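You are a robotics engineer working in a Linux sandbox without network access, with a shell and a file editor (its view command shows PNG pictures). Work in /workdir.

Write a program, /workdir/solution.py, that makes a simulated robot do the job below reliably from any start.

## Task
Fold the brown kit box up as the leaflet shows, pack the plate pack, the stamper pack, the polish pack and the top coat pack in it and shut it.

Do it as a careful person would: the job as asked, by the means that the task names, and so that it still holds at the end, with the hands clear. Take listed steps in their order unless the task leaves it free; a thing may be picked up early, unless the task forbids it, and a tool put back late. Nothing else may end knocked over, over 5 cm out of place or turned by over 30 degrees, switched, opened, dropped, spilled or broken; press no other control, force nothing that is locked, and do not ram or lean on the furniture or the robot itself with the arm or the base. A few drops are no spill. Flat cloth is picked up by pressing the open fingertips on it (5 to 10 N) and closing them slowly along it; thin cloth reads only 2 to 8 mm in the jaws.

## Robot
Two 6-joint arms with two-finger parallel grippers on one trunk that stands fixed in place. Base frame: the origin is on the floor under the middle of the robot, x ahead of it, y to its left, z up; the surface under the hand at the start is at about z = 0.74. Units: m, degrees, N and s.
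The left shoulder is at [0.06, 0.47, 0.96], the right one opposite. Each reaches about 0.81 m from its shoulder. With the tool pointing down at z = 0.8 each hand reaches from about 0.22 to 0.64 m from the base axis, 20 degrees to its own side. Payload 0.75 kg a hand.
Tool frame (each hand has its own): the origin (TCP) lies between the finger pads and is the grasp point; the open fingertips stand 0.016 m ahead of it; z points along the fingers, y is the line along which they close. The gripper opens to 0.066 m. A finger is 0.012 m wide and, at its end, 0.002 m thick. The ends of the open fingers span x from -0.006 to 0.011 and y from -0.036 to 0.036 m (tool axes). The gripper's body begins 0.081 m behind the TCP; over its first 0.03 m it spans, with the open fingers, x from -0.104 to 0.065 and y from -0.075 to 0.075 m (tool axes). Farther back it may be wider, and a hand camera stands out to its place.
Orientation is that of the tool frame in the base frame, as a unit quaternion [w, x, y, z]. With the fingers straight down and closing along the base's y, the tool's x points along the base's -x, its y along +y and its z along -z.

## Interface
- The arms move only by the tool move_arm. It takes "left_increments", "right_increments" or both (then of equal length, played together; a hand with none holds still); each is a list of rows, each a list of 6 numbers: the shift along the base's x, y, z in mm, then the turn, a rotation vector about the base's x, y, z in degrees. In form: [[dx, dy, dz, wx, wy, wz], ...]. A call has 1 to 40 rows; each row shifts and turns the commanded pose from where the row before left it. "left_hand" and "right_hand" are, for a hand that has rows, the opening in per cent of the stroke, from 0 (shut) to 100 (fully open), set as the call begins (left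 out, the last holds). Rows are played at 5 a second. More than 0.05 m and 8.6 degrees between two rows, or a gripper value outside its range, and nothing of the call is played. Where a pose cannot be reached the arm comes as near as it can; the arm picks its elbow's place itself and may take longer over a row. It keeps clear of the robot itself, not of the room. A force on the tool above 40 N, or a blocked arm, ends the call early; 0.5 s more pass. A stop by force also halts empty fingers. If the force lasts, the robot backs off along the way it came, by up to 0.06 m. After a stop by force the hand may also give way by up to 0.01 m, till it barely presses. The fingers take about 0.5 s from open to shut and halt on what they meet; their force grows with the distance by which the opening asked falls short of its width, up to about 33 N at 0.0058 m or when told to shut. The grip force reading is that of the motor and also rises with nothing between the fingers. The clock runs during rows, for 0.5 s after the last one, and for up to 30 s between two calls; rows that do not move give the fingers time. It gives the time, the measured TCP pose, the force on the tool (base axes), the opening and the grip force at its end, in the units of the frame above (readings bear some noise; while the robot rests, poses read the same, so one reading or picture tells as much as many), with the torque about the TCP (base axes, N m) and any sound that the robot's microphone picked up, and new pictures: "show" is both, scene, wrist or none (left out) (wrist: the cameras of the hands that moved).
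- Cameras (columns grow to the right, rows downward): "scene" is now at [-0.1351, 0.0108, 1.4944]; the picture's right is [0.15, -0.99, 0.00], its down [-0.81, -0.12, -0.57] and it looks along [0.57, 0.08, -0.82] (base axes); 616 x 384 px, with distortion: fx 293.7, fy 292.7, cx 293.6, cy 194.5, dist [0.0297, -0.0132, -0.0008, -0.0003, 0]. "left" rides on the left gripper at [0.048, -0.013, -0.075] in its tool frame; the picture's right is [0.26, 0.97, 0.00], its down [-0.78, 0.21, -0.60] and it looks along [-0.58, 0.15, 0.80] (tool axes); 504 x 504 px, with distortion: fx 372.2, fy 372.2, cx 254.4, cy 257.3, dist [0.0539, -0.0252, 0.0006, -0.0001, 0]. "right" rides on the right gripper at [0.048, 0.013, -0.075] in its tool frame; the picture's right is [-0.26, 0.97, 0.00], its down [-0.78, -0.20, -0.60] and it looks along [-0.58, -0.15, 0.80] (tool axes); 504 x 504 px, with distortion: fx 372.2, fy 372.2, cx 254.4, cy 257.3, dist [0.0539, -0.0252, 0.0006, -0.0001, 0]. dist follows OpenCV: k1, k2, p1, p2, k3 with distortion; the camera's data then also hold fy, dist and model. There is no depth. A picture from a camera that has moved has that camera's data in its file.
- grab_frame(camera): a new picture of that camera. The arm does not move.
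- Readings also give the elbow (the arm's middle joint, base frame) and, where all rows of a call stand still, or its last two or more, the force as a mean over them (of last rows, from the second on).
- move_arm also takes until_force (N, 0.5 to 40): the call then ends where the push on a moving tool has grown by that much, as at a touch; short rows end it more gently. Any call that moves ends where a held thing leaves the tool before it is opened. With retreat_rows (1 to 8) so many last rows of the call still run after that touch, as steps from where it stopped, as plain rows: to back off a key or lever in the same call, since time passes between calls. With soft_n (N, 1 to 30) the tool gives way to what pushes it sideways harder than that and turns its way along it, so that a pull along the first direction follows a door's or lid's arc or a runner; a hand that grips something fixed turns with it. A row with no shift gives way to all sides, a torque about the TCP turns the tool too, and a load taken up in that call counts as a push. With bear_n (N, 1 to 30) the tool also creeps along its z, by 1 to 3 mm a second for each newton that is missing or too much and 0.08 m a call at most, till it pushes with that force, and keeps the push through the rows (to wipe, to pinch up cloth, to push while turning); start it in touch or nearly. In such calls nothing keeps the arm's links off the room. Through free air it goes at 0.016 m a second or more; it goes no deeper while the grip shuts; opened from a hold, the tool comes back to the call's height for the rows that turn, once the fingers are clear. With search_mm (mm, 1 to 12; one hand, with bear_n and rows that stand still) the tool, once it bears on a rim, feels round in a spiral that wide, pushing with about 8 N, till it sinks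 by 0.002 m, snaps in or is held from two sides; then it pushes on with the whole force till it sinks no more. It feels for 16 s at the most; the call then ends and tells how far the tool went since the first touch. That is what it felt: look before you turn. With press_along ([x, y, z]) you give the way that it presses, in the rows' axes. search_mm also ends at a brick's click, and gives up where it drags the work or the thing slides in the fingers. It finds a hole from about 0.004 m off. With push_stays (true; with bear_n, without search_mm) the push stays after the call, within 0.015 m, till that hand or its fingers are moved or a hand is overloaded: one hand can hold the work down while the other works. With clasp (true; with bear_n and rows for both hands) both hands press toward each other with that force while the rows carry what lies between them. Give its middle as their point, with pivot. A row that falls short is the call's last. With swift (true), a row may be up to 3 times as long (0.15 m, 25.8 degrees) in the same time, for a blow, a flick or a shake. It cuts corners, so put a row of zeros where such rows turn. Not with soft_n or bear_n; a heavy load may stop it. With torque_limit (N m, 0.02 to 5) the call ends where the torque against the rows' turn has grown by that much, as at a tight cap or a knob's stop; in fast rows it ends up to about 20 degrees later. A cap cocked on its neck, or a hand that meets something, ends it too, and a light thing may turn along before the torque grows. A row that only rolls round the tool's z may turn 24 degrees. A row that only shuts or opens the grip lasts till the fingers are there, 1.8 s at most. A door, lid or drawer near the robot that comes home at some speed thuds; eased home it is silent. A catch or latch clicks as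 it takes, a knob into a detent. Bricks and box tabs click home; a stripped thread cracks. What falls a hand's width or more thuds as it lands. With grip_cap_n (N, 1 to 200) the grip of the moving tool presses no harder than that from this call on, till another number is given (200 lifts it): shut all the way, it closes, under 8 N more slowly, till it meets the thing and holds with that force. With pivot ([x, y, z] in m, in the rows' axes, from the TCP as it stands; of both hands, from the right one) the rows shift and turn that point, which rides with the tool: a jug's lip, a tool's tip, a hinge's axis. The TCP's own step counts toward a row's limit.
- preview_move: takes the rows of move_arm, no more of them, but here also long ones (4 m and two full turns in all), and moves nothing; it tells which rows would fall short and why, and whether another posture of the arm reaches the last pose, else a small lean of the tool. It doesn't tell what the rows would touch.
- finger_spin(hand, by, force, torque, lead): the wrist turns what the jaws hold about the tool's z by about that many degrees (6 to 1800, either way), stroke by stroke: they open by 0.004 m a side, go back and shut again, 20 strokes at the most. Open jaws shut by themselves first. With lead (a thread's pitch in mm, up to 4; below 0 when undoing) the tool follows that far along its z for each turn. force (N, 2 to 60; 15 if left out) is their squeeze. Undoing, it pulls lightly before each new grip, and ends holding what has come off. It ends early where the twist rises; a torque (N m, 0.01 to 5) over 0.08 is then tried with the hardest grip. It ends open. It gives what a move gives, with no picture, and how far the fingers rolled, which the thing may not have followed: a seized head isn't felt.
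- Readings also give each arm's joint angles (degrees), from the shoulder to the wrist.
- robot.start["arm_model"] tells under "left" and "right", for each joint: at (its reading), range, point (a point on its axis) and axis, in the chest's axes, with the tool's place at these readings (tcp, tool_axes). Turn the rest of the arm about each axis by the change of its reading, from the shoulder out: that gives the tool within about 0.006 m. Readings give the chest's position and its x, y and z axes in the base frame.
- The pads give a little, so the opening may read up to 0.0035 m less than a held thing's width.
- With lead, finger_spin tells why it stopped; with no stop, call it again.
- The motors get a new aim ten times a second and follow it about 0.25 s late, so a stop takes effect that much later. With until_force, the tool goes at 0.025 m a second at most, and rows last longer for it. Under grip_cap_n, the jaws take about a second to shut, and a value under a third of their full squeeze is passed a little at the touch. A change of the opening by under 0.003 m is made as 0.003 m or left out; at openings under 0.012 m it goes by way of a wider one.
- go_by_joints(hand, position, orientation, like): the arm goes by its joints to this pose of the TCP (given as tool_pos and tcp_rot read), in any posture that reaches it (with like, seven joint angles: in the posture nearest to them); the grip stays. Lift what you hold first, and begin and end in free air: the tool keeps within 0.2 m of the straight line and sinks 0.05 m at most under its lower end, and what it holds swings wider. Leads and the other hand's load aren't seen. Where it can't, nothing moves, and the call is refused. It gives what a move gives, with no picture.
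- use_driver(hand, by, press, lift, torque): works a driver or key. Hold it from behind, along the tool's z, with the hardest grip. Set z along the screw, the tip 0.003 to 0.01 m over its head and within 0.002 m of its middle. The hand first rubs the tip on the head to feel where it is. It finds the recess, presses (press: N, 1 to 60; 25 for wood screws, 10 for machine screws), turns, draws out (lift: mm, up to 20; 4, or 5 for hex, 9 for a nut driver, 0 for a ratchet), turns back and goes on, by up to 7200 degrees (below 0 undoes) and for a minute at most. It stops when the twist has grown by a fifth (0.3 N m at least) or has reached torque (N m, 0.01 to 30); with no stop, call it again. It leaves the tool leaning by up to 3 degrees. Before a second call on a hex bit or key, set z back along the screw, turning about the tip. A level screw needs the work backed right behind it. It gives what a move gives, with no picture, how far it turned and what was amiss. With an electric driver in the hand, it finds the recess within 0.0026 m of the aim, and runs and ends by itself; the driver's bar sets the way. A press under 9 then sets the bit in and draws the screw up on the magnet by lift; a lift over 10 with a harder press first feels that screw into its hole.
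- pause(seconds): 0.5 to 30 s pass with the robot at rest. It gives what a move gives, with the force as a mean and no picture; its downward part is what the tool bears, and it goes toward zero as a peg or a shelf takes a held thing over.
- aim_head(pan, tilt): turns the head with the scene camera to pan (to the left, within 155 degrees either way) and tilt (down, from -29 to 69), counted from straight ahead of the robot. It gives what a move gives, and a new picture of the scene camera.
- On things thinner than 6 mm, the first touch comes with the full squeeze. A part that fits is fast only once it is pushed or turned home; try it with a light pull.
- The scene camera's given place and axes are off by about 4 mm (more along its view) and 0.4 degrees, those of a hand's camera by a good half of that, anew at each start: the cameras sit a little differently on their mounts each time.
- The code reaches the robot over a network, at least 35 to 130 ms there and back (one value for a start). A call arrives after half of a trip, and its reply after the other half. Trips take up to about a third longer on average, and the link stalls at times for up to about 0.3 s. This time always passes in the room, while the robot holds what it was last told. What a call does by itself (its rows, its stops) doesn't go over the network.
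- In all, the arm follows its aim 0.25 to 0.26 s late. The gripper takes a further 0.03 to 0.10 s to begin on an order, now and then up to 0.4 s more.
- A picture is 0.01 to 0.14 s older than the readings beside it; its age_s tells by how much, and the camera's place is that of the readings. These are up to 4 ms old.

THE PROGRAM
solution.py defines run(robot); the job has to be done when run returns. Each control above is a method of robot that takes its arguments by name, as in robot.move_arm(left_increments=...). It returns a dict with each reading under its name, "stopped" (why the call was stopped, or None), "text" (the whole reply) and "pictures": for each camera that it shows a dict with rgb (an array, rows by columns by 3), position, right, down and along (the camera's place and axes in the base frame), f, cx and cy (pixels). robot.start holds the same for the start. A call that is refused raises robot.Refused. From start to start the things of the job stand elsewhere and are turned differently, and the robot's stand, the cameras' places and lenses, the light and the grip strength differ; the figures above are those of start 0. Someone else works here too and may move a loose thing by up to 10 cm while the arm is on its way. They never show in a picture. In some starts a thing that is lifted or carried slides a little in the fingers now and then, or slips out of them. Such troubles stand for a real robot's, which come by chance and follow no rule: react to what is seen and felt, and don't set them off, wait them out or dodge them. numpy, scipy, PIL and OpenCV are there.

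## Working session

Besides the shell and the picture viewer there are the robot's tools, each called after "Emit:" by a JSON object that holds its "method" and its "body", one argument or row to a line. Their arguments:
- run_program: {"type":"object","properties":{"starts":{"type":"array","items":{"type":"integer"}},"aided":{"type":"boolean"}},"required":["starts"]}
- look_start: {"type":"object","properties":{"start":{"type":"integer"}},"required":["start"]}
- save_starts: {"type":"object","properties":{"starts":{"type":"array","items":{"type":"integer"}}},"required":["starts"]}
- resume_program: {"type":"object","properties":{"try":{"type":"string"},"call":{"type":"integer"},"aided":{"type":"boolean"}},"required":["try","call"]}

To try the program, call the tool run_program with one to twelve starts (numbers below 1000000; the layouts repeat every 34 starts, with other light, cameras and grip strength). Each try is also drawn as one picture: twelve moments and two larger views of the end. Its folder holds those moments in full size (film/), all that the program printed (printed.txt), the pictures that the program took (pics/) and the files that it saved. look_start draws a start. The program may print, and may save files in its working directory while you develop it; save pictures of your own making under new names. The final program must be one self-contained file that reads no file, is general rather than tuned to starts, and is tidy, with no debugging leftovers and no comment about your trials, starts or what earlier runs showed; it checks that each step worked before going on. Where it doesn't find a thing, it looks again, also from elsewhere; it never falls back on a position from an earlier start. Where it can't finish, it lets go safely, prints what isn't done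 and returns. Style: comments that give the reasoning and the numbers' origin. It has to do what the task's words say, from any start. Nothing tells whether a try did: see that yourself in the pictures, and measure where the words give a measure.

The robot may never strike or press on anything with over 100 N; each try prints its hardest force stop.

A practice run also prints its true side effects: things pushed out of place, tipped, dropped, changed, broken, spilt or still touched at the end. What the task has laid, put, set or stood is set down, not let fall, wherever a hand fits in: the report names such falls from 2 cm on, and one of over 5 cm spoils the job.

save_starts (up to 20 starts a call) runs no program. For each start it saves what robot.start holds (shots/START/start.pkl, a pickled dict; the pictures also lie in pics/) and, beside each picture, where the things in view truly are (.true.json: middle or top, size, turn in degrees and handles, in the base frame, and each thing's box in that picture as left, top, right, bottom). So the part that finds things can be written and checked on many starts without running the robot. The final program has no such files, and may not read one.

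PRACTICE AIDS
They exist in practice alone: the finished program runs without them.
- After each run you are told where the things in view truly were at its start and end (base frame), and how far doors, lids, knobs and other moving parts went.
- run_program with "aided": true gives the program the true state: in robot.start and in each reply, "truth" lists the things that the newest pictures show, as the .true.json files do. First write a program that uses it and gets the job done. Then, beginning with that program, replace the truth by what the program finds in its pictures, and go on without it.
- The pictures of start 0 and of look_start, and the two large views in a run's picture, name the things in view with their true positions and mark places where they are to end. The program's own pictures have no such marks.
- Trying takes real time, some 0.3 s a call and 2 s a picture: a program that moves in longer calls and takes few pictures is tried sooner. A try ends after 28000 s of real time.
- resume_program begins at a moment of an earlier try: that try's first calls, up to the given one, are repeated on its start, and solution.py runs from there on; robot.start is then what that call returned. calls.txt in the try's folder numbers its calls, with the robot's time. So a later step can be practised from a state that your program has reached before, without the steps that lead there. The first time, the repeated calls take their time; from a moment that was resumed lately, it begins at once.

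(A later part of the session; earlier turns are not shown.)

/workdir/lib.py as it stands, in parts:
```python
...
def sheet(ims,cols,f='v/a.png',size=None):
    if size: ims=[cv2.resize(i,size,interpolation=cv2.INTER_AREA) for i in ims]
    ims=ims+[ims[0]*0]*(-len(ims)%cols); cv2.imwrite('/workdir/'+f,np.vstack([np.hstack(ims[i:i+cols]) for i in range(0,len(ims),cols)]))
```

```bash
cd /workdir; cat src/4see.py src/8truth.py src/9a.py src/9b.py
```

```text
# ---------------------------------------------------------------- seeing
CARD_WARMTH = 0.41      # log(red / blue) of the card less that of the table, in any light


class View:
    """A picture, and the camera's place and axes as far as they are known."""

    def __init__(self, picture):
        self.place = np.array(picture['position'])
        self.axes = np.array([picture[key] for key in ('right', 'down', 'along')]).T
        self.focal, self.centre = np.array([picture['f'], picture['fy']]), np.array([picture['cx'], picture['cy']])
        self.lens = np.array(picture['dist'], float)
        self.rgb = cv2.GaussianBlur(picture['rgb'].astype(np.float32), (0, 0), 0.8) + 3
        self.level = self.rgb.mean(axis=2)
        self.warmth = np.log(self.rgb[..., 0] / self.rgb[..., 2])

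    def nudged(self, error, pivot):
        """The same picture from a camera turned about a pivot and shifted."""
        other, matrix = copy.copy(self), turn(error[:3])
        other.place, other.axes = pivot + matrix @ (self.place - pivot) + error[3:], matrix @ self.axes
        return other

    def project(self, places):
        seen = (places - self.place) @ self.axes
        x, y = np.moveaxis(np.clip(seen[..., :2] / np.maximum(seen[..., 2:], 0.005), -1.3, 1.3), -1, 0)
        k1, k2, p1, p2, _ = self.lens
        r2 = x * x + y * y
        scale = 1 + k1 * r2 + k2 * r2 * r2
        return self.centre + self.focal * np.stack([x * scale + 2 * p1 * x * y + p2 * (r2 + 2 * x * x),
                                                    y * scale + 2 * p2 * x * y + p1 * (r2 + 2 * y * y)], -1)

    def rays(self, pixels):
        flat = cv2.undistortPoints(((pixels - self.centre) / self.focal).reshape(-1, 1, 2), np.eye(3), self.lens)
        return np.c_[flat[:, 0], np.ones(len(flat))] @ self.axes.T

    def inside(self, pixels, margin=2):
        return np.all((pixels > margin) & (pixels < np.array(self.level.shape[::-1]) - 1 - margin), axis=-1)


def sample(image, pixels):
    return map_coordinates(image, [pixels[..., 1], pixels[..., 0]], order=1, mode='nearest')


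def rim_of(outline, step=4.0):
    """Points along a convex outline, each with its edge's direction and outward normal."""
    corners = np.c_[outline, np.zeros(len(outline))]
    rows = []
    for start, end in zip(corners, np.roll(corners, -1, axis=0)):
        count, along = int(norm(end - start) / step), unit(end - start)
        out = np.cross(along, Z) * np.sign(np.cross(along, Z) @ (start - corners.mean(axis=0)))
        rows += [(start + (end - start) * (k + 0.5) / count, along, out) for k in range(count)]
    return np.array(rows)


RIMS = {name: rim_of(panel[3]) for name, panel in PANELS.items()}
HULLS = {name: ConvexHull(panel[3]).equations for name, panel in PANELS.items()}


def meets(box, origin, rays, names=PANELS, margin=0.0):
    """For each ray, how many of its lengths off it first meets one of the panels."""
    origin, rays = box.local(origin), rays @ box.axes * 1000
    first = np.full(len(rays), np.inf)
    for name in names:
        matrix, shift = box.placing(name)
        start, way = (origin - shift) @ matrix, rays @ matrix
        far = (CARD / 2 - start[2]) / (way[:, 2] + 1e-12)
        flat = start[:2] + way[:, :2] * far[:, None]
        hit = (far > 0) & np.all(flat @ HULLS[name][:, :2].T + HULLS[name][:, 2] < margin, axis=1)
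        first = np.where(hit, np.minimum(first, far), first)
    return first


def silhouette(box, view, skip=()):
    """The rim points that stand against the table: {panel: flat points}, and their normals in the picture."""
    points, normals, beyond = {}, [], []
    for name in PANELS:
        matrix, shift = box.placing(name)
        rim = RIMS[name] @ matrix.T
        sight = rim[:, 0] + shift - box.local(view.place)
        across = np.cross(sight, rim[:, 1])
        across *= (np.sign(np.sum(across * rim[:, 2], axis=1)) / norm(across, axis=1))[:, None]
        # Of the card's two faces, the one whose edge lies farther out makes the outline.
        flat = RIMS[name][:, 0] + np.outer(across @ matrix[:, 2] > 0, Z * CARD)
        places = flat @ matrix.T + shift
        pixels = view.project(box.world(places))
        along = view.project(box.world(places + rim[:, 1])) - pixels
        normal = along[:, ::-1] * [1, -1] / (norm(along, axis=1)[:, None] + 1e-9)
        normal *= np.sign(np.sum(normal * (view.project(box.world(places + across)) - pixels), axis=1))[:, None]
        keep = view.inside(pixels) & (name not in skip)
        points[name] = flat[keep]
        normals.append(normal[keep])
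        beyond.append((places + across * norm(sight, axis=1)[:, None] * 4 / view.focal[0])[keep])
    free = np.isinf(meets(box, view.place, box.world(np.vstack(beyond)) - view.place, margin=1.5))
    parts = np.split(free, np.cumsum([len(part) for part in points.values()]))
    return {name: flat[part] for (name, flat), part in zip(points.items(), parts)}, np.vstack(normals)[free]


def card_edges(view, pixels, normals, reach):
    """How far along each normal card gives way to table, and whether it does."""
    steps = np.arange(-reach - 4, reach + 4.1, 0.5)
    lines = pixels[:, None] + steps[:, None] * normals[:, None]
    warmth, level = sample(view.warmth, lines), sample(view.level, lines)
    drop = warmth[:, 2:-10] - warmth[:, 10:-2]
    # The table is half as bright again as the card; the black arms are far darker than either.
    ratio = level[:, 12:] / level[:, :-12]
    slope = (warmth[:, 4:-8] - warmth[:, 8:-4]) * ((drop > 0.45 * CARD_WARMTH) & (ratio > 0.8) & (ratio < 3.2)
                                                   & view.inside(lines[:, 6:-6]))
    steps = steps[6:-6]
    best = np.argmax(slope * (1 - 0.4 * np.abs(steps) / reach), axis=1)
    near = slope * (np.abs(steps - steps[best][:, None]) < 1.6)
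    found = (near.max(axis=1, initial=0) > 0) & (np.abs(steps[best]) < reach)
    return (near ** 2 @ steps) / (np.sum(near ** 2, axis=1) + 1e-9), found


class Fit:
    """Lays the model's outline on a picture by moving the camera, the box and its creases.

    `doubt` is the covariance of the camera's turn and shift and of the box's x, y and yaw;
    `creases` gives the deviation in degrees of those creases that may have moved.
    """

    def __init__(self, view, box, doubt, creases, reach, skip=()):
        prior = block_diag(doubt, np.diag(np.square(list(creases.values()), dtype=float)))
        root = np.linalg.cholesky(prior)

        def state(x):
            values, moved = root @ x, copy.deepcopy(box)
            moved.x, moved.y, moved.yaw = np.array([box.x, box.y, box.yaw]) + values[6:9]
            for name, change in zip(creases, values[9:]):
                moved.angle[name] += change
            return view.nudged(values[:6], view.place), moved

        def outline(x, points):
            seen, moved = state(x)
            return seen.project(moved.world(np.vstack([moved.on(name, flat) for name, flat in points.items()])))

        x, weight = np.zeros(len(prior)), np.eye(len(prior))
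        self.count, self.share = 0, 0.0
        for span in [r for r in (60, 60, 40, 40, 28, 20, 14, 9, 6) if r <= reach] + [4, 3, 3]:
            points, normals = silhouette(state(x)[1], state(x)[0], skip)
            pixels = outline(x, points)
            misses, found = card_edges(view, pixels, normals, span)
            if found.sum() < 8:
                self.count = 0
                break
            slope = np.stack([np.sum((outline(x + 1e-4 * step, points) - pixels) * normals, axis=1)[found] / 1e-4
                              for step in np.eye(len(x))], axis=1)
            change, noise = np.zeros(len(x)), max(0.7, span / 6)
            for _ in range(8):
                left = misses[found] - slope @ change
                # Neighbouring points share their errors, so six count as one.
                trust = 1 / (noise ** 2 + left ** 2) / 6
                weight = slope.T @ (slope * trust[:, None]) + np.eye(len(x))
                change = np.linalg.solve(weight, slope.T @ (trust * misses[found]) - x)
            x = x + change
            self.count, self.share = int(np.sum(np.abs(left) < 1.5)), np.sum(np.abs(left) < 1.5) / len(found)
        self.view, self.box = state(x)
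        self.change, self.strain = (root @ x)[:9], norm(x)
        self.doubt = (root @ np.linalg.inv(weight) @ root.T)[:9, :9]


class Survey:
    """Where the box, the cameras and the arms truly are, with one covariance for all.

    The state holds the box's x, y and yaw, the scene camera's turn and shift, and for each
    arm its joint offsets, the shift of its base and that of its camera on the mount.
    """
    BOX, SCENE, ARM = slice(0, 3), slice(3, 9), {'left': slice(9, 21), 'right': slice(21, 33)}

    def __init__(self, rig, box):
        self.rig, self.box = rig, box
        self.scene = np.zeros(6)
        arm = np.r_[rad([0.8, 0.8, 0.8, 3, 3, 3]), [0.012] * 3, 0.0015, 0.0015, 0.003]
        self.doubt = np.diag(np.r_[0.01, 0.01, 0.05, [rad(0.45)] * 3, [0.004] * 3, arm, arm] ** 2)

    def loosen(self, shift, yaw):
        """The box may have moved by so many mm and degrees."""
        self.doubt[self.BOX, self.BOX] += np.diag([shift / 1000, shift / 1000, rad(yaw)]) ** 2

    def view(self, camera, picture):
        """The picture from the camera's true place, and how that place hangs on the state."""
        view, slope = View(picture), np.zeros((9, len(self.doubt)))
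        slope[6:, self.BOX] = np.eye(3)
        if camera == 'scene':
            slope[:6, self.SCENE] = np.eye(6)
            return view.nudged(self.scene, view.place), slope
        hand = self.rig.hands[camera]
        (read, read_axes), (place, axes) = forward(hand.side, hand.q), forward(hand.side, hand.q + hand.offset)
        slope[:6, self.ARM[camera]] = np.c_[jacobian(hand.side, hand.q + hand.offset, (view.place - read) @ read_axes),
                                            np.vstack([np.zeros((3, 6)), np.c_[np.eye(3), axes]])]
        error = np.r_[turn_between(read_axes, axes), place + hand.shift + axes @ hand.mount - read]
        return view.nudged(error, read), slope

    def learn(self, slope, prior, change, posterior):
        gain = self.doubt @ slope.T @ np.linalg.inv(prior)
        self.doubt = self.doubt + gain @ (posterior - prior) @ gain.T
        step = gain @ change
        self.box.x, self.box.y, self.box.yaw = np.array([self.box.x, self.box.y, self.box.yaw]) + step[self.BOX]
        self.scene = self.scene + step[self.SCENE]
        for name, hand in self.rig.hands.items():
            offset, shift, mount = np.split(step[self.ARM[name]], [6, 9])
            hand.offset, hand.shift, hand.mount = hand.offset + offset, hand.shift + shift, hand.mount + mount

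    def see(self, camera, picture, creases=None, reach=14, skip=()):
        """Refine the state from a picture; None if the box isn't where it was expected."""
        view, slope = self.view(camera, picture)
        own = [rad(0.03)] * 3 + [0.0003] * 3 if camera == 'scene' else [rad(0.25)] * 3 + [0.0008] * 3
        prior = slope @ self.doubt @ slope.T + np.diag(np.r_[own, 1e-5, 1e-5, 1e-5] ** 2)
        folded = {name: 2.0 for name, angle in self.box.angle.items() if angle > 2 and name not in skip}
        fit = Fit(view, self.box, prior, {**folded, **(creases or {})}, reach, skip)
        log_fit(self, camera, fit)
        if fit.count < 30 or fit.strain > 7:
            return None
        self.learn(slope, prior, fit.change, fit.doubt)
        self.box.angle = fit.box.angle
        return fit

    def touched(self, hand, height):
        """The fingertip rests on something so many mm above the table."""
        place, axes = hand.pose()
        slope = np.zeros((1, len(self.doubt)))
        slope[0, self.ARM[hand.name]] = np.r_[jacobian(hand.side, hand.q + hand.offset, hand.spot)[5], Z, 0, 0, 0]
        miss = TABLE + height / 1000 + 0.005 * abs(axes[2, 0]) - place[2]
        prior = slope @ self.doubt @ slope.T
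        share = prior / (prior + 0.001 ** 2)
        if abs(miss) < 3 * np.sqrt(prior[0, 0]) + 0.003:
            self.learn(slope, prior, share[0] * miss, prior * (1 - share))


def table_grid(step):
    """Places on the table's plane, in rows along x and columns along y."""
    x, y = np.meshgrid(np.arange(0.1, 0.85, step), np.arange(-0.75, 0.75, step), indexing='ij')
    return np.stack([x, y, np.full_like(x, TABLE)], axis=-1)


def table_colour(view):
    """The table fills most of the scene picture's middle, and is its brightest part."""
    colours = view.rgb[tuple(np.clip(view.project(table_grid(0.01)[25:45, 20:130]), 0, [615, 383]).astype(int).T[::-1])]
    colours = colours.reshape(-1, 3)
    level = colours.sum(axis=1)
    return np.median(colours[level > np.percentile(level, 60)], axis=0)


def cardness(view, white):
    """+1 on card, -1 on the table, 0 on what hides them."""
    tint = np.log(view.rgb / white)
    warmth, green = tint[..., 0] - tint[..., 2], tint[..., 1] - (tint[..., 0] + tint[..., 2]) / 2
    lit = view.level > 0.3 * white.mean()
    card = lit & (np.abs(warmth - 1.1 * CARD_WARMTH) < 0.22) & (np.abs(green) < 0.12)
    table = (view.level > 0.5 * white.mean()) & (np.abs(warmth) < 0.18) & (np.abs(green) < 0.08)
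    return card.astype(np.float32) - table


def search(view, white, box, yaws):
    """Where the box, folded as it is, best matches the scene picture: score, x, y, yaw."""
    step, half = 0.004, 100
    grid = table_grid(step)
    pixels = view.project(grid)
    seen = np.pad(sample(cardness(view, white), pixels) * view.inside(pixels), half)
    best = (-np.inf,)
    for yaw in yaws:
        trial, shape = copy.copy(box), np.zeros((2 * half + 1,) * 2, np.float32)
        trial.yaw = yaw
        for name, panel in PANELS.items():
            sight = trial.world(trial.on(name, np.c_[panel[3], np.zeros(len(panel[3]))])) - view.place
            shadow = view.place + sight * (TABLE - view.place[2]) / sight[:, 2:]
            cv2.fillPoly(shape, [np.round((shadow[:, 1::-1] - [box.y, box.x]) / step + half).astype(np.int32)], 1)
        # Card inside the outline and table in a band round it both count for a match.
        shape -= 2 * (cv2.dilate(shape, np.ones((9, 9))) - shape)
        score = cv2.matchTemplate(seen, shape, cv2.TM_CCORR) / np.abs(shape).sum()
        at = np.unravel_index(score.argmax(), score.shape)
        best = max(best, (score[at], *grid[at][:2], yaw))
    return best



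import pickle, builtins, time
np.set_printoptions(precision=1,suppress=True,linewidth=200)
def print(*a): builtins.print(*a,file=open("out.txt","a"))
TRUE={}
def log_reply(rig,r):
    pickle.dump([(n,h.q,h.order,h.goal,h.heading,h.push,r[n+'_contact_force']) for n,h in rig.hands.items()],open('joints.pkl','ab'))
    builtins.print(rig.calls,round(r['clock'],1),*[f"{n[0]} {(h.pose()[0]*1000).round(1)} g{((h.pose(h.goal)[0]-h.pose()[0])*1000).round(1)} p{h.push.round(1)} f{felt(h).round(1)} F{r[n+'_contact_force']} gap{h.gap*1000:.1f} {r[n+'_finger_force']}" for n,h in rig.hands.items()],file=open('trace.txt','a'))
    for l in r['text'].split('\n'):
        if 'sound' in l or 'hear' in l or 'short' in l: print('   ',rig.calls,l[:160])
    log_truth(r)
def log_truth(r):
    if r.get('truth'): TRUE.update({t['name'].replace('brown kit box ',''):t for t in r['truth']}); TRUE['seen']={t['name'].replace('brown kit box ','') for t in r['truth']}
def tname(box,n):
    a,b=('right','left') if box.mirror>0 else ('left','right')
    return {'front':'front wall','top':'wall top','inner':'inner wall','back':'back wall','flap':'lid flap'}.get(n,n.replace('far',a).replace('near',b).replace('wing','lid wing'))
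def true_angle(box,n): return TRUE.get(tname(box,n),{}).get('now',0)
def short(n): return ''.join(w[0] for w in n.split()) if ' ' in n else n
def log_fit(s,camera,fit):
    if fit.count<30 or fit.strain>4.5: print('   ',s.rig.calls,'fit',camera,fit.count,round(fit.share,2),'strain',round(fit.strain,1))
LAST={}
def note(job,tag):
    box=job.box; b=TRUE.get('brown kit box'); o=''
    if b: o=f"{b['centre'][0]*1000:.0f} {b['centre'][1]*1000:.0f} {(b['yaw']+90)%180-90:.0f}"+(f" t{b['tilt']}" if b['tilt'] else '')
    print(job.rig.calls,f"{job.rig.reply['clock']:.0f}s",tag,' '.join(f"{short(n)}={a:.0f}"+(f"/{true_angle(box,n):.0f}" if b and abs(a-true_angle(box,n))>.5 else '')+('' if tname(box,n) in TRUE.get('seen',()) or not b else '?') for n,a in box.angle.items() if max(abs(a-LAST.get(n,(0,0))[0]),abs(true_angle(box,n)-LAST.get(n,(0,0))[1]))>(.7 if n=='front' else 1.5) and not LAST.update({n:(a,true_angle(box,n))})),*([] if LAST.get('o')==(o:=f'| {box.x*1000:.0f} {box.y*1000:.0f} {deg(box.yaw):.0f} / '+o) else [o])); LAST['o']=o
def save(job,tag):
    job.rig.wait(.5); note(job,'SAVE '+tag); r=job.rig.robot; rep=job.rig.reply; job.rig.robot=job.rig.reply=None
    def plain(o):
        if isinstance(o,Hand): return ('H',o.name)
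        return o
    d=dict(job={k:v for k,v in job.__dict__.items() if k not in('rig','box','survey','F','L')},box=job.box.__dict__,calls=job.rig.calls,hands={n:h.__dict__ for n,h in job.rig.hands.items()},survey={k:v for k,v in job.survey.__dict__.items() if k not in('rig','box')},true=TRUE)
    pickle.dump(d,open(tag+'.pkl','wb')); job.rig.robot,job.rig.reply=r,rep
def load(robot,blob):
    import base64,zlib
    d=pickle.loads(zlib.decompress(base64.b64decode(blob))); job=Job.__new__(Job); job.__dict__.update(d['job']); TRUE.update(d['true'])
    job.rig=Rig(robot); job.rig.reply=robot.start; job.rig.calls=d['calls']; job.box=Box(0,0,0,1); job.box.__dict__.update(d['box'])
    for n,h in d['hands'].items(): job.rig.hands[n].__dict__.update(h)
    job.survey=Survey(job.rig,job.box); job.survey.__dict__.update(d['survey'])
    job.F,job.L=(job.rig.hands[n] for n in (('left','right') if job.box.mirror<0 else ('right','left')))
    return job

PRY=[]
def note_pry(job,hand,at,inward,end=False):
    t=(hand.pose()[0]-at(0,0,8)[0])*1000@job.box.axes; f=felt(hand)@job.box.axes; a=np.cross(Z,inward)
    PRY.append(f'{t@inward:.1f} z{t[2]:.1f} f{f@inward:.1f},{f@a:.1f}')
    if end: print('   pry',' | '.join(PRY)); PRY.clear()
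def tag(t): pass

def felt(h):
    J=jacobian(h.side,h.q+h.offset,h.spot)[3:,3:5].T
    return np.linalg.lstsq(J,(STIFFNESS*(h.order+h.hanging(h.q)-h.q))[3:5],rcond=None)[0]
def run(robot):
    job=Job(robot); rig=job.rig; F,L=job.F,job.L; box=job.box
    note(job,'start'); job.calibrate(); job.find_table_edge(); note(job,f'edge {job.edge:.3f}')
    job.drag(max(.37,job.edge+.08),.10*F.side,0); job.park(F); save(job,'dragged')
    job.side('far'); job.park(L)
    job.side('near'); job.park(F,L); job.find_box()
    job.hold(L,(0,70,0),box.pose(Z,leaning(-V,28),V)[1],max(.42,job.edge+.12))
    save(job,'sides')
    job.ear(F,'far','front'); job.ear(F,'near','front',.018); save(job,'ears')
    job.front_wall()
def run(robot):
    job=load(robot,BLOB); rig=job.rig; F,L=job.F,job.L; box=job.box
    job.close_top(); save(job,'locked')
```

```bash
cd /workdir; cat src/5hand.py src/6fold.py; cat lib.py; ls runs/049_start16 runs/049_start16/pics | tail -50
```

```text
# ---------------------------------------------------------------- handling the blank
DOWN = frame(-Z, -U)


def leaning(toward, lean, aside=np.zeros(3), slant=0):
    """Fingers down, their tips leading by `lean` degrees one way and `slant` another."""
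    along = toward * np.sin(rad(lean)) - Z * np.cos(rad(lean))
    return along * np.cos(rad(slant)) + aside * np.sin(rad(slant))


def reaching(hand, *places):
    """Axes that lean outward just enough to reach these places, the camera toward the arm."""
    away = [(place - shoulder(hand.side)) * [1, 1, 0] for place in places]
    heading = unit(sum(map(unit, away)))
    lean = np.arcsin(np.clip((max(map(norm, away)) - 0.5) / 0.216, 0, 0.7))
    return frame(leaning(heading, deg(lean)), -heading)


class Work:
    """Looking at the box and the basic ways of touching it."""

    def __init__(self, robot):
        self.rig = Rig(robot)
        self.park(*self.rig.hands.values())
        picture = self.rig.picture('scene')
        view = View(picture)
        self.white = table_colour(view)
        score, x, y, yaw = search(view, self.white, Box(0.4, 0, 0, 1), rad(np.arange(0, 360, 4)))
        if score < 0.55:
            raise Stuck('the flat box is not in sight')
        self.box = Box(x, y, (yaw + np.pi / 2) % np.pi - np.pi / 2, 1 if np.cos(yaw) > 0 else -1)
        self.survey = Survey(self.rig, self.box)
        self.survey.see('scene', picture, reach=6)
        names = ('left', 'right') if self.box.mirror < 0 else ('right', 'left')
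        self.F, self.L = (self.rig.hands[name] for name in names)

    def park(self, *hands):
        self.rig.swing({hand: (np.array([0.3, 0.42 * hand.side, 0.95]), DOWN) for hand in hands},
                       opening={hand: STROKE for hand in hands})

    def calibrate(self):
        """Views of the blank from three sides tell each arm's offsets."""
        for hand in (self.F, self.L):
            for x, y, z, heading, lean in ((0.33, 0.22, 0.92, 25, 10), (0.4, 0.2, 0.88, 85, 0),
                                           (0.47, 0.14, 0.87, 140, 10)):
                axes = turn(Z * -hand.side * rad(heading)) @ turn(V * rad(lean)) @ DOWN
                self.rig.swing({hand: (np.array([x, y * hand.side, z]), axes)}, rest=2)
                self.look(hand, reach=60)
            self.park(hand)

    def find_table_edge(self):
        view = self.survey.view('scene', self.rig.picture('scene'))[0]
        grid = table_grid(0.004)[:, 75:300]
        table = sample(cardness(view, self.white), view.project(grid)) < -0.5
        # The edge runs along y; things on it only hide the table, so most columns tell it.
        runs = cv2.erode(table.astype(np.uint8), np.ones((5, 1)), anchor=(0, 0))
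        self.edge = np.percentile(grid[runs.argmax(axis=0), 0, 0][runs.any(axis=0)], 30)

    def look(self, hand=None, creases=None, reach=14, skip=()):
        camera = hand.name if hand else 'scene'
        return self.survey.see(camera, self.rig.picture(camera), creases, reach if hand else min(reach, 6), skip)

    def measure(self, name, angles, hand=None):
        """A crease's angle: the one of those given whose outline best matches the picture, refined."""
        camera = hand.name if hand else 'scene'
        picture = self.rig.picture(camera)
        view = self.survey.view(camera, picture)[0]
        moving = [other for other in PANELS if hangs_on(other, name)]
        pixels = np.mgrid[2:view.level.shape[1]:2 + 3 * bool(hand), 2:view.level.shape[0]:2 + 3 * bool(hand)]
        pixels = pixels.reshape(2, -1).T.astype(float)
        rays, seen = view.rays(pixels), sample(cardness(view, self.white), pixels)
        to_crease = self.box.world(self.box.on(name, np.r_[PANELS[name][1], 0])) - view.place
        keep = (seen != 0) & (norm(np.cross(rays, to_crease), axis=1) < 0.3 * norm(rays, axis=1))
        rays, seen = rays[keep], seen[keep]
        keep = np.isinf(meets(self.box, view.place, rays, [other for other in PANELS if other not in moving]))
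        scores = []
        for self.box.angle[name] in angles:
            scores.append(seen[keep] @ np.isfinite(meets(self.box, view.place, rays[keep], moving)))
        self.box.angle[name] = float(angles[int(np.argmax(scores))])
        self.survey.see(camera, picture, {name: 4.0}, 14 if hand else 6)
        note(self, 'measured ' + name)
        return self.box.angle[name]

    def tip(self, hand):
        return self.box.local(hand.pose()[0])

    def use(self, hand, gap=0.0, toward=None, axes=None):
        """Give paths for the middle of the fingertips, or for the finger on one side."""
        hand.spot = FINGERTIP
        if toward is not None:
            hand.spot = FINGERTIP + V * np.sign(axes[:, 1] @ self.box.axes @ toward) * (gap / 2 + 0.001)

    def approach(self, hand, pose, gap, height=130):
        here, axes = hand.pose(hand.goal)
        z = TABLE + height / 1000
        if here[2] < z - 0.005:
            self.rig.move({hand: [(np.r_[here[:2], z], axes)]}, speed=0.15, rest=0)
        self.rig.swing({hand: (np.r_[pose[0][:2], max(z, pose[0][2])], pose[1])}, opening={hand: gap})
        self.rig.settle(hand, pose, speed=0.15)

    def land(self, hand, pose, height):
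        """Lower the fingertip on something so many mm thick, which also tells the arm's height."""
        corner = 5 * abs(pose[1][2, 0])
        for depth in (4, 7, 10, 13):
            self.rig.move({hand: [(np.r_[pose[0][:2], TABLE + (height + corner - depth) / 1000], pose[1])]},
                          speed=0.03, free=False)
            if hand.pose()[0][2] - hand.pose(hand.goal)[0][2] > 0.0025:
                off = self.tip(hand)[2] - height - corner
                self.survey.touched(hand, height)
                if abs(off) > 2.5: print('    landed', hand.name, round(off, 1))
                return self.tip(hand)[2]
        raise Stuck('the %s hand found nothing to rest on' % hand.name)

    def press(self, hand, place, axes, force, height=130):
        """Hold the card down with both open fingers, so that it cannot turn under them."""
        self.use(hand)
        self.approach(hand, (place + 0.015 * Z, axes), STROKE, height)
        self.land(hand, (place, axes), CARD)
        self.rig.play({hand: [hand.goal] * 3}, free=False, push={hand: -force * Z})

    def brace(self, hand, force):
        self.rig.play({hand: [hand.goal]}, free=False, rest=0, push={hand: self.box.axes @ force + Z * hand.push[2]})

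    def lift(self, *hands, height=130):
        poses = {hand: hand.pose(hand.goal) for hand in hands}
        self.rig.move({hand: [(place + 0.012 * Z, axes)] for hand, (place, axes) in poses.items()},
                      speed=0.04, free=False, rest=0)
        self.rig.move({hand: [(np.r_[place[:2], TABLE + height / 1000], axes)]
                       for hand, (place, axes) in poses.items()}, speed=0.15)

    def slide(self, hands, x, y, yaw):
        """Slide the box under the fingers that press on it; the table holds with a fifth of their force."""
        box, goal = self.box, np.array([x, y, yaw])
        pressing = {hand: hand.push[2] * Z for hand in hands}
        for _ in range(3):
            start, paths, push = np.array([box.x, box.y, box.yaw]), {}, {}
            if norm((goal - start) * [1, 1, 0.2]) < 0.01:
                break
            for hand in hands:
                place, axes = hand.pose(hand.goal)
                paths[hand] = [(Box(*way, box.mirror).world(box.local(place)), turn(Z * (way[2] - box.yaw)) @ axes)
                               for way in np.linspace(start, goal, 5)[1:]]
                push[hand] = pressing[hand] + 2.5 * unit(paths[hand][-1][0] - place + 1e-6)
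            self.rig.move(paths, speed=0.06, spin=20, free=False, push=push, rest=2)
            self.rig.play({hand: [hand.goal] for hand in hands}, free=False, rest=0, push=pressing)
            box.x, box.y, box.yaw = goal
            self.find_box()

    def find_box(self):
        picture = self.rig.picture('scene')
        view, box = self.survey.view('scene', picture)[0], self.box
        score, x, y, yaw = search(view, self.white, box, box.yaw + rad(np.arange(-30, 31, 3)))
        box.x, box.y, box.yaw = x, y, yaw
        self.survey.loosen(6, 3)
        self.survey.see('scene', picture, reach=6)
        note(self, 'found %.2f' % score)

    def drag(self, x, y, yaw):
        goal = Box(x, y, yaw, self.box.mirror)
        for hand, point in ((self.F, (0, -120, 0)), (self.L, (0, 220, 0))):
            place = self.box.world(point)
            self.press(hand, place, reaching(hand, place, goal.world(point)), 7)
        self.slide((self.F, self.L), x, y, yaw)
        self.lift(self.F, self.L)

    def hold(self, hand, point, axes=None, to=None):
        """Pin the box at a point, after sliding it to the x given."""
        place = self.box.world(point)
        if axes is None:
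            axes = reaching(hand, place)
        self.press(hand, place, axes, 8)
        if to is not None:
            self.slide((hand,), to, 0.1 * self.F.side, 0)
        self.rig.play({hand: [hand.goal]}, free=False, push={hand: -20 * Z})

    def edge_poses(self, edge, inward, aside, slant, camera_side):
        """Poses by depth past an edge, height and lean, with the jaws opening across the edge."""
        def at(depth, z, lean):
            along = leaning(inward, lean, aside, slant)
            x = np.cross(inward * np.cos(rad(lean)) + Z * np.sin(rad(lean)), along)
            return self.box.pose(np.r_[edge, 0] + inward * depth + Z * z, along, x * np.sign(x @ camera_side))
        return at

    def pry(self, hand, at, inward):
        """Lift a flat panel's edge with the pad of the finger that stands outside it.

        Friction alone lifts it the first 2 mm, and the crease keeps about half of that.
        On a second pass the slanted pad gets under the edge and carries it up.
        """
        rig, way = self.rig, self.box.axes @ inward

        def depth():
            return (hand.pose()[0] - at(0, 0, 8)[0]) @ way * 1000

        def raise_edge(lean, force, height):
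            rig.settle(hand, at(start, 8, lean), within=0.004, speed=0.03)
            floor = self.land(hand, at(start, 0, lean), 0)
            # Only the soft wrist carries the tip to the edge, at the latest as the table lets go of it.
            hand.goal = hand.joints_for(*at(start, floor, lean))
            for _ in range(2):
                rig.play({hand: [hand.goal] * 3}, free=False, push={hand: way * 2.8})
                hand.give_way()
            note_pry(self, hand, at, inward)
            for z in np.arange(floor - 2, floor + 16):
                rig.move({hand: [at(start, z, lean)]}, free=False, rest=0, push={hand: way * force})
                hand.give_way()
                if self.tip(hand)[2] > floor + height or depth() > 8:
                    break
            note_pry(self, hand, at, inward)
            return z

        start = -9
        z = raise_edge(6, 2, 1.8)
        if depth() < 8:
            # Sinking while it lets go, the pad would wipe the edge flat again.
            rig.move({hand: [at(start, z + 1.5, 6)]}, speed=0.003, free=False, push={hand: -0.5 * way})
            z = raise_edge(12, 2.5, 0.4)
        if depth() < 8:
            # Friction creeps, so this lift is made in one go.
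            rig.move({hand: [at(start + up * up / 104, z + up, lean) for up, lean in ((6, 17), (13, 19), (19, 20))]},
                     speed=0.03, free=False, push={hand: hand.push})
        note_pry(self, hand, at, inward, True)
        return depth() < 12 and self.tip(hand)[2] > 12

class Job(Work):
    def side(self, end):
        box, rig, name = self.box, self.rig, end + ' side'
        # The front hand works on the far half of the box and the lid hand on the near half,
        # the holder nearly in line with the push, so that the blank doesn't turn.
        if end == 'far':
            sign, hand, holder = 1, self.F, self.L
            self.hold(holder, (-75, 15, 0))
        else:
            sign, hand, holder = -1, self.L, self.F
            self.hold(holder, (28, -60, 0), box.pose(Z, leaning(V, 28), -V)[1], max(0.45, self.edge + 0.18))
        at = self.edge_poses((sign * 143.2, sign * -20), -sign * U, sign * V, 25, -sign * V)

        def arc(angle):
            c, s = np.cos(rad(angle)), np.sin(rad(angle))
            return at(52.2 - 36 * c - 2 * s, 36 * s - 2 * c, np.interp(angle, [25, 155], [22, 35]))

        tag(name); self.moving = [n for n in PANELS if hangs_on(n, name)]
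        self.use(hand, STROKE, sign * U, at(0, 0, 8)[1])
        for attempt in range(5):
            self.approach(hand, at(-8, 50, 8), STROKE)
            self.survey.loosen(3, 1.5)
            self.look(hand, reach=20)
            self.brace(holder, sign * 2 * U)
            if not self.pry(hand, at, -sign * U):
                continue
            rig.move({hand: [arc(angle) for angle in np.linspace(25, 155, 8)]}, speed=0.08, free=False)
            rig.wait(9)
            rig.picture('scene'); note(self, 'held')
            rig.move({hand: [arc(angle) for angle in np.linspace(155, 60, 6)]}, speed=0.1, free=False)
            self.brace(holder, 0 * U)
            self.lift(hand)
            self.survey.loosen(4, 2)
            self.look(hand, reach=28, skip=[other for other in PANELS if hangs_on(other, name)])
            if self.measure(name, np.arange(0, 110, 5), hand) > 60:
                break
        self.moving = []
        self.lift(holder)

    def ear(self, hand, end, wall, most=157, hold=9, slot=0.006, lean=10):
        """Swing an ear round in the slot between the fingers, which also keeps the side upright."""
        box, rig, name = self.box, self.rig, '%s %s ear' % (end, wall)
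        across, out = U * (1 if end == 'far' else -1), V * (1 if wall == 'back' else -1)

        def at(angle):
            along = out * np.cos(rad(angle)) - across * np.sin(rad(angle))
            # Which way the camera faces is set by the range of the wrist's roll.
            return box.pose(across * 93 + out * 92.1 + along * 45 + 28 * Z, leaning(-out, lean), along * across[0])

        tag(name); self.moving = [name, end + ' side']
        self.use(hand)
        self.approach(hand, at(0), 0.03, height=85)
        rig.move({hand: [at(0)]}, free=False, opening={hand: slot}, rest=2)
        rig.move({hand: [at(angle) for angle in np.linspace(0, 90, 7)]}, speed=0.05, free=False)
        rig.move({hand: [at(angle) for angle in np.linspace(90, most, 6)]}, speed=0.05, free=False)
        rig.wait(hold)
        rig.picture('scene'); note(self, 'held')
        rig.move({hand: [at(angle) for angle in np.linspace(most, 0.55 * most, 6)]}, speed=0.06, free=False)
        rig.move({hand: [at(0.55 * most)]}, free=False, opening={hand: 0.03}, rest=1)
        self.lift(hand, height=85)
        box.angle[name] = 0.53 * most
        rig.picture('scene'); rig.picture(hand.name); note(self, 'ear')

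    def front_wall(self):
        F, rig, box = self.F, self.rig, self.box
        at = self.edge_poses((0, -201), V, U, 10, -U)
        tag('front'); self.moving = ['front', 'top', 'inner']
        self.use(F, STROKE, -V, at(0, 0, 8)[1])
        for attempt in range(5):
            self.approach(F, at(-8, 50, 8), STROKE, height=90)
            self.survey.loosen(3, 1.5)
            self.look(F, reach=20)
            if self.pry(F, at, V):
                break
        rig.picture('scene'); note(self, 'pried')
        save(self, 'pried')

    def crease_top(self):
        F, rig, box = self.F, self.rig, self.box
        at = self.edge_poses((0, -148), V, U, 10, -U)

        def go(*points, **options):
            rig.move({F: [at(*point) for point in points]}, speed=0.04, free=False, **options)
            rig.picture('scene'); note(self, 'at %s tip %s' % (np.array(points[-1]), self.tip(F)[1:]))

        def arc(angle, radius, lean):
            return round(-radius * np.cos(rad(angle))), round(5 + radius * np.sin(rad(angle))), lean

        go((-48, 22, 35), (-42, 18, 40))
        go((-45, 16, 5), (-38, 25, 3), (-27, 36, 3), (-14, 43, 5), push={F: box.axes @ V * 2})
        go(arc(97, 38, 10))
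        rig.wait(5)
        go(arc(70, 36, 15), arc(48, 36, 35))
        save(self, 'creased')

    def inner_wall(self):
        """The leading finger folds the wall over; the trailing one backs it, and they pinch the tabs home."""
        F, rig, box = self.F, self.rig, self.box
        at = self.edge_poses((0, -94.6), V, U, 0, -U)
        tag('inner'); self.moving = ['front', 'top', 'inner']

        def go(*points, **options):
            rig.move({F: [at(*point) for point in points]}, speed=0.04, free=False, **options)
            rig.picture('scene'); note(self, 'at %s tip %s' % (np.array(points[-1]), self.tip(F)[1:]))

        def arc(angle, radius, lean):
            c, s = np.cos(rad(angle)), np.sin(rad(angle))
            return round(-radius * c - 2 * s), round(radius * s - 2 * c), lean

        def on_inner(front, top, gap):
            """The fingertips halfway down the inner wall, along it."""
            crease, slope = arc(front, 53, 0), rad(front + top)
            return crease[0] - 27 * np.cos(slope), crease[1] + 27 * np.sin(slope) + 2, 90 - front - top

        self.use(F)
        go(on_inner(0, 52, 0))
        go(on_inner(0, 52, 0), opening={F: 0}, rest=4, grip_cap_n=8)
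        go(*[on_inner(front, 50, 0) for front in (15, 30, 45, 60)], rest=5)
        go(on_inner(45, 48, 0), on_inner(30, 48, 0))
        go(on_inner(30, 48, 0), opening={F: STROKE}, rest=2, grip_cap_n=200)
        self.use(F, STROKE, -V, at(0, 0, 0)[1])
        ahead = {F: box.axes @ V * 1.0}
        go((-75, 35, 35), (-62, 14, 50), arc(24, 43, 58))
        go(arc(45, 43, 65), arc(68, 43, 67), push=ahead)
        go(arc(82, 42, 66), push=ahead)
        save(self, 'raised')

    def close_top(self):
        F, rig, box = self.F, self.rig, self.box
        at = self.edge_poses((0, -94.6), V, U, 0, -U)
        self.use(F)

        def step(angle, force):
            radius = np.interp(angle, [45, 65, 90, 120], [46, 40, 35, 33])
            behind = np.array([-0.75, np.interp(angle, [90, 120, 150, 160], [40, 33, 24, 22])])
            across = np.array([radius * np.sin(rad(angle)) + 4 * (angle > 100), 53 + radius * np.cos(rad(angle))]) - behind
            pose = at(*(behind + across / 2), deg(np.arctan2(across[1], across[0])))
            rig.move({F: [pose]}, speed=0.04, free=False, opening={F: norm(across) / 1000}, push={F: box.axes @ V * force})
            off = self.tip(F) - box.local(pose[0])
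            rig.picture('scene'); note(self, 'to %d f%.1f off %s %.1f' % (angle, force, off[1:], F.gap * 1000 - norm(across)))
            return off[1]

        step(32, 0.8)
        stop = step(32, 1.6) - 1.8
        force = 0.9
        for angle, ease in ((32, 0), (45, 0.1), (55, 0.4), (65, 0.3), (77, 0), (90, 0), (102, 0), (115, 0), (130, 0), (145, 0), (160, 0)):
            force -= ease
            for _ in range(3):
                miss = step(angle, force) - stop
                force = np.clip(force - miss / 4, -2, 3)
                if abs(miss) < 0.8 or angle > 110:
                    break
        for cap in (6, 12, 20):
            rig.move({F: [at(2.3, 20, 0)]}, free=False, opening={F: 0}, rest=6, grip_cap_n=cap)
            said = rig.reply['text']
            rig.picture('scene'); rig.picture(F.name); note(self, 'cap %d gap %.1f' % (cap, F.gap * 1000))
            if 'click' in said:
                print(said)
                break
        rig.move({F: [at(2.3, 20, 0)]}, free=False, opening={F: 0.04}, rest=3, grip_cap_n=200)
        self.lift(F)
        rig.picture('scene'); rig.picture(F.name); note(self, 'locked')
import pickle,json,glob,time,sys,os
exec(''.join(open('/workdir/src/'+f).read() for f in ('1kin.py','2mot.py','3box.py','4see.py')))
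np.set_printoptions(precision=1,suppress=True,linewidth=200)
def draw(view,box,scale=1):
    im=cv2.resize(np.clip(view.rgb[...,::-1],0,255).astype(np.uint8),None,fx=scale,fy=scale); pts,n=silhouette(box,view)
    px=view.project(box.world(np.vstack([box.on(k,f) for k,f in pts.items()]))); d,ok=card_edges(view,px,n,3)
    for p,o in zip(px,ok): cv2.circle(im,tuple(((p+.5)*scale).astype(int)),1,(0,255,0) if o else (0,0,255),-1)
    return im
def sheet(ims,cols,f='v/a.png',size=None):
    if size: ims=[cv2.resize(i,size,interpolation=cv2.INTER_AREA) for i in ims]
    ims=ims+[ims[0]*0]*(-len(ims)%cols); cv2.imwrite('/workdir/'+f,np.vstack([np.hstack(ims[i:i+cols]) for i in range(0,len(ims),cols)]))
364_scene.json
364_scene.png
366_scene.json
366_scene.png
368_scene.json
368_scene.png
370_scene.json
370_scene.png
372_scene.json
372_scene.png
374_scene.json
374_scene.png
376_scene.json
376_scene.png
378_scene.json
378_scene.png
380_scene.json
380_scene.png
382_scene.json
382_scene.png
384_scene.json
384_scene.png
386_scene.json
386_scene.png
388_scene.json
388_scene.png
390_scene.json
390_scene.png
392_scene.json
392_scene.png
394_scene.json
394_scene.png
396_scene.json
396_scene.png
398_scene.json
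398_scene.png
399_left.json
399_left.png
401_scene.json
401_scene.png
402_left.json
402_left.png
404_scene.json
404_scene.png
405_left.json
405_left.png
409_scene.json
409_scene.png
410_left.json
410_left.png
```

```bash
cd /workdir; cat runs/049_start16/out.txt | tail -50; python3 -c "
from lib import *
d='runs/049_start16/pics/'
ims=[cv2.imread(d+n) for n in ('399_left.png','405_left.png','410_left.png')]
s=[cv2.resize(cv2.imread(d+n)[90:258,190:358],(504,504),interpolation=cv2.INTER_CUBIC) for n in ('398_scene.png','404_scene.png','409_scene.png')]
sheet(ims+s,3)"; cat shots/16/pics/000_scene.true.json | head -c 3500
```

```text
306 451s to 32 f0.8 off [0.1 0.3] 0.4 front=0/87 top=0/37 inner=0/5 fs=87/82 ffe=88/90? ns=84/83 nfe=88/89 | 417 102 -1 / 404 101 0
308 452s to 32 f1.6 off [3.  2.2] 0.4 front=0/91 nfe=88/96
310 453s to 32 f0.9 off [3.2 2.4] 0.4 
312 454s to 32 f0.4 off [3.1 2.6] 0.4 
314 455s to 32 f-0.1 off [2.2 2.8] 0.4 front=0/90 nfe=88/93
316 457s to 45 f-0.4 off [-2.   1.6] -1.2 front=0/85 top=0/43 nfe=88/90
318 458s to 45 f0.4 off [-0.6  1.7] -1.2 front=0/87
320 459s to 45 f0.8 off [0.6 1.9] -1.0 front=0/88 top=0/39
322 460s to 55 f0.5 off [2.1 3.6] 0.3 front=0/90 top=0/44 inner=0/7 nfe=88/94
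324 461s to 55 f0.3 off [2.  3.7] 0.3 
326 462s to 55 f0.1 off [2.2 4.1] 0.3 
328 463s to 65 f-0.4 off [-0.2  4.4] -0.1 front=0/89 top=0/48 inner=0/12
330 464s to 65 f-0.1 off [0.4 3.9] -0.3 
332 466s to 65 f0.1 off [0.8 4.2] -0.3 front=0/90 inner=0/10
334 467s to 77 f0.2 off [2.1 5. ] 0.4 top=0/58 fs=87/84
336 468s to 77 f-0.0 off [2.4 5.9] 0.2 
338 469s to 77 f-0.3 off [2.5 6.2] 0.2 
340 470s to 90 f-0.6 off [1.  3.6] 0.5 front=0/88 top=0/72 inner=0/16 fs=87 ns=84/86
342 471s to 102 f-0.6 off [0.7 4. ] -0.7 front=0/89 top=0/82 fs=87/89 ns=84/89
344 472s to 115 f-0.4 off [0.9 3.3] 0.2 front=0/88 top=0/95 fs=87/91 ns=84/91
346 474s to 130 f-0.4 off [1.2 3.6] -0.4 front=0/89 top=0/100 inner=0/27
348 475s to 145 f-0.4 off [1.  2.9] -0.5 top=0/98 inner=0/49
350 476s to 160 f-0.3 off [2.9 4.4] -1.5 front=0/90 top=0/101 inner=0/61
353 478s cap 6 gap 13.9 inner=0/62
356 480s cap 12 gap 13.3 front=0/89 top=0/99 inner=0/64
359 482s cap 20 gap 13.0 inner=0/66
364 487s locked front=0/51 top=0/58 inner=0/36 fs=87/85 ns=84/85 nfe=88/89
365 488s SAVE locked 
{"time_s": 0.0, "things": [{"name": "brown kit box", "centre": [0.387, 0.099, 0.741], "size": [0.182, 0.189, 0.002], "yaw": 175.0, "tilt": 0, "foot_top_z": [0.74, 0.742], "box": [198, 208, 256, 259]}, {"name": "plate pack", "centre": [0.609, -0.363, 0.749], "size": [0.125, 0.055, 0.018], "yaw": -63.0, "tilt": 0, "foot_top_z": [0.74, 0.758], "box": [317, 157, 346, 179]}, {"name": "brown kit box inside", "top": [0.387, 0.098, 0.742], "size": [0.156, 0.156], "yaw": 175.0}, {"name": "stamper pack", "centre": [0.349, -0.435, 0.753], "size": [0.06, 0.032, 0.026], "yaw": 3.0, "tilt": 0, "foot_top_z": [0.74, 0.766], "box": [365, 201, 381, 219]}, {"name": "polish pack", "centre": [0.396, 0.381, 0.753], "size": [0.07, 0.028, 0.026], "yaw":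 74.0, "tilt": 0, "foot_top_z": [0.74, 0.766], "box": [127, 238, 156, 250]}, {"name": "top coat pack", "centre": [0.642, 0.427, 0.753], "size": [0.07, 0.028, 0.026], "yaw": -33.0, "tilt": 0, "foot_top_z": [0.74, 0.766], "box": [127, 183, 147, 201]}, {"name": "brown kit box lid", "centre": [0.366, -0.138, 0.741], "moves": "turns", "axis": [-1.0, 0.09, 0.0], "pivot": [0.374, -0.047, 0.741], "now": 0.0, "shut_open": [90.0, 0.0], "box": [267, 202, 324, 248]}, {"name": "brown kit box left lid wing", "centre": [0.474, -0.151, 0.741], "handles": [[0.489, -0.165, 0.741]], "moves": "turns", "axis": [-0.09, -1.0, 0.0], "pivot": [0.453, -0.146, 0.741], "now": 0.0, "shut_open": [90.0, 0.0], "box": [269, 194, 313, 207]}, {"name": "brown kit box lid flap", "centre": [0.356, -0.25, 0.741], "handles": [[0.355, -0.265, 0.741]], "moves": "turns", "axis": [-1.0, 0.09, 0.0], "pivot": [0.358, -0.228, 0.741], "now": 0.0, "shut_open": [90.0, 0.0], "box": [315, 203, 335, 240]}, {"name": "brown kit box right lid wing", "centre": [0.258, -0.132, 0.741], "handles": [[0.241, -0.143, 0.741]], "moves": "turns", "axis": [0.09, 1.0, 0.0], "pivot": [0.279, -0.13, 0.741], "now": 0.0, "shut_open": [90.0, 0.0], "box": [273, 241, 322, 258]}, {"name": "brown kit box back wall", "centre": [0.376, -0.021, 0.741], "moves": "turns", "axis": [-1.0, 0.09, 0.0], "pivot": [0.379, 0.005, 0.741], "now": -0.0, "shut_open": [90.0, 0.0], "box": [254, 206, 272, 250]}, {"name": "brown kit box front wall", "centre": [0.398, 0.219, 0.741], "moves": "turns", "axis": [1.0, -0.09, 0.0], "pivot": [0.395, 0.193, 0.741], "now": -0.0, "shut_open": [90.0, 0.0], "box": [181, 213, 203, 261]}, {"name": "brown kit box wall top", "centre": [0.4, 0.248, 0.741], "moves": "turns", "axis": [1.0, -0.09, 0.0], "pivot": [0.4, 0.245, 0.741], "now":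 -0.0, "shut_open": [90.0, 0.0], "box": [180, 216, 188, 260]}, {"name": "brown kit box left back ear", "centre": [0.493, -0.031, 0.741], "handles": [[0.48, -0.051, 0.741]], "moves": "turns", "axis": [-1.0, 0.09, 0.0], "pivot": [0.496, -0.003, 0.741], "now": 0.0, "shut_open": [90.0, 0.0], "box": [253, 197, 268, 208]}, {"name": "brown kit box right front ear", "centre": [0.282, 0.23, 0.741], "handles": [[0.288, 0.253, 0.741]], "moves": "turns", "axis": [1.0, -0.09, 0.0], "pivot": [0.278, 0.201, 0.741], "now": -0.0, "shut_open": [90.0, 0.0], "box": [178, 259, 199, 275]}, {"name": "brown kit box inner wall", "centre": [0.403, 0.275, 0.741], "handles": [[0.404, 0.293, 0.741]], "moves": "turns", "axis": [1.0, -0.09, 0.0], "pivot": [0.401, 0.25, 0.741], "now": -0.0, "shut_open": [90.0, 0.0], "box": [164, 216, 187, 261]}]}
```

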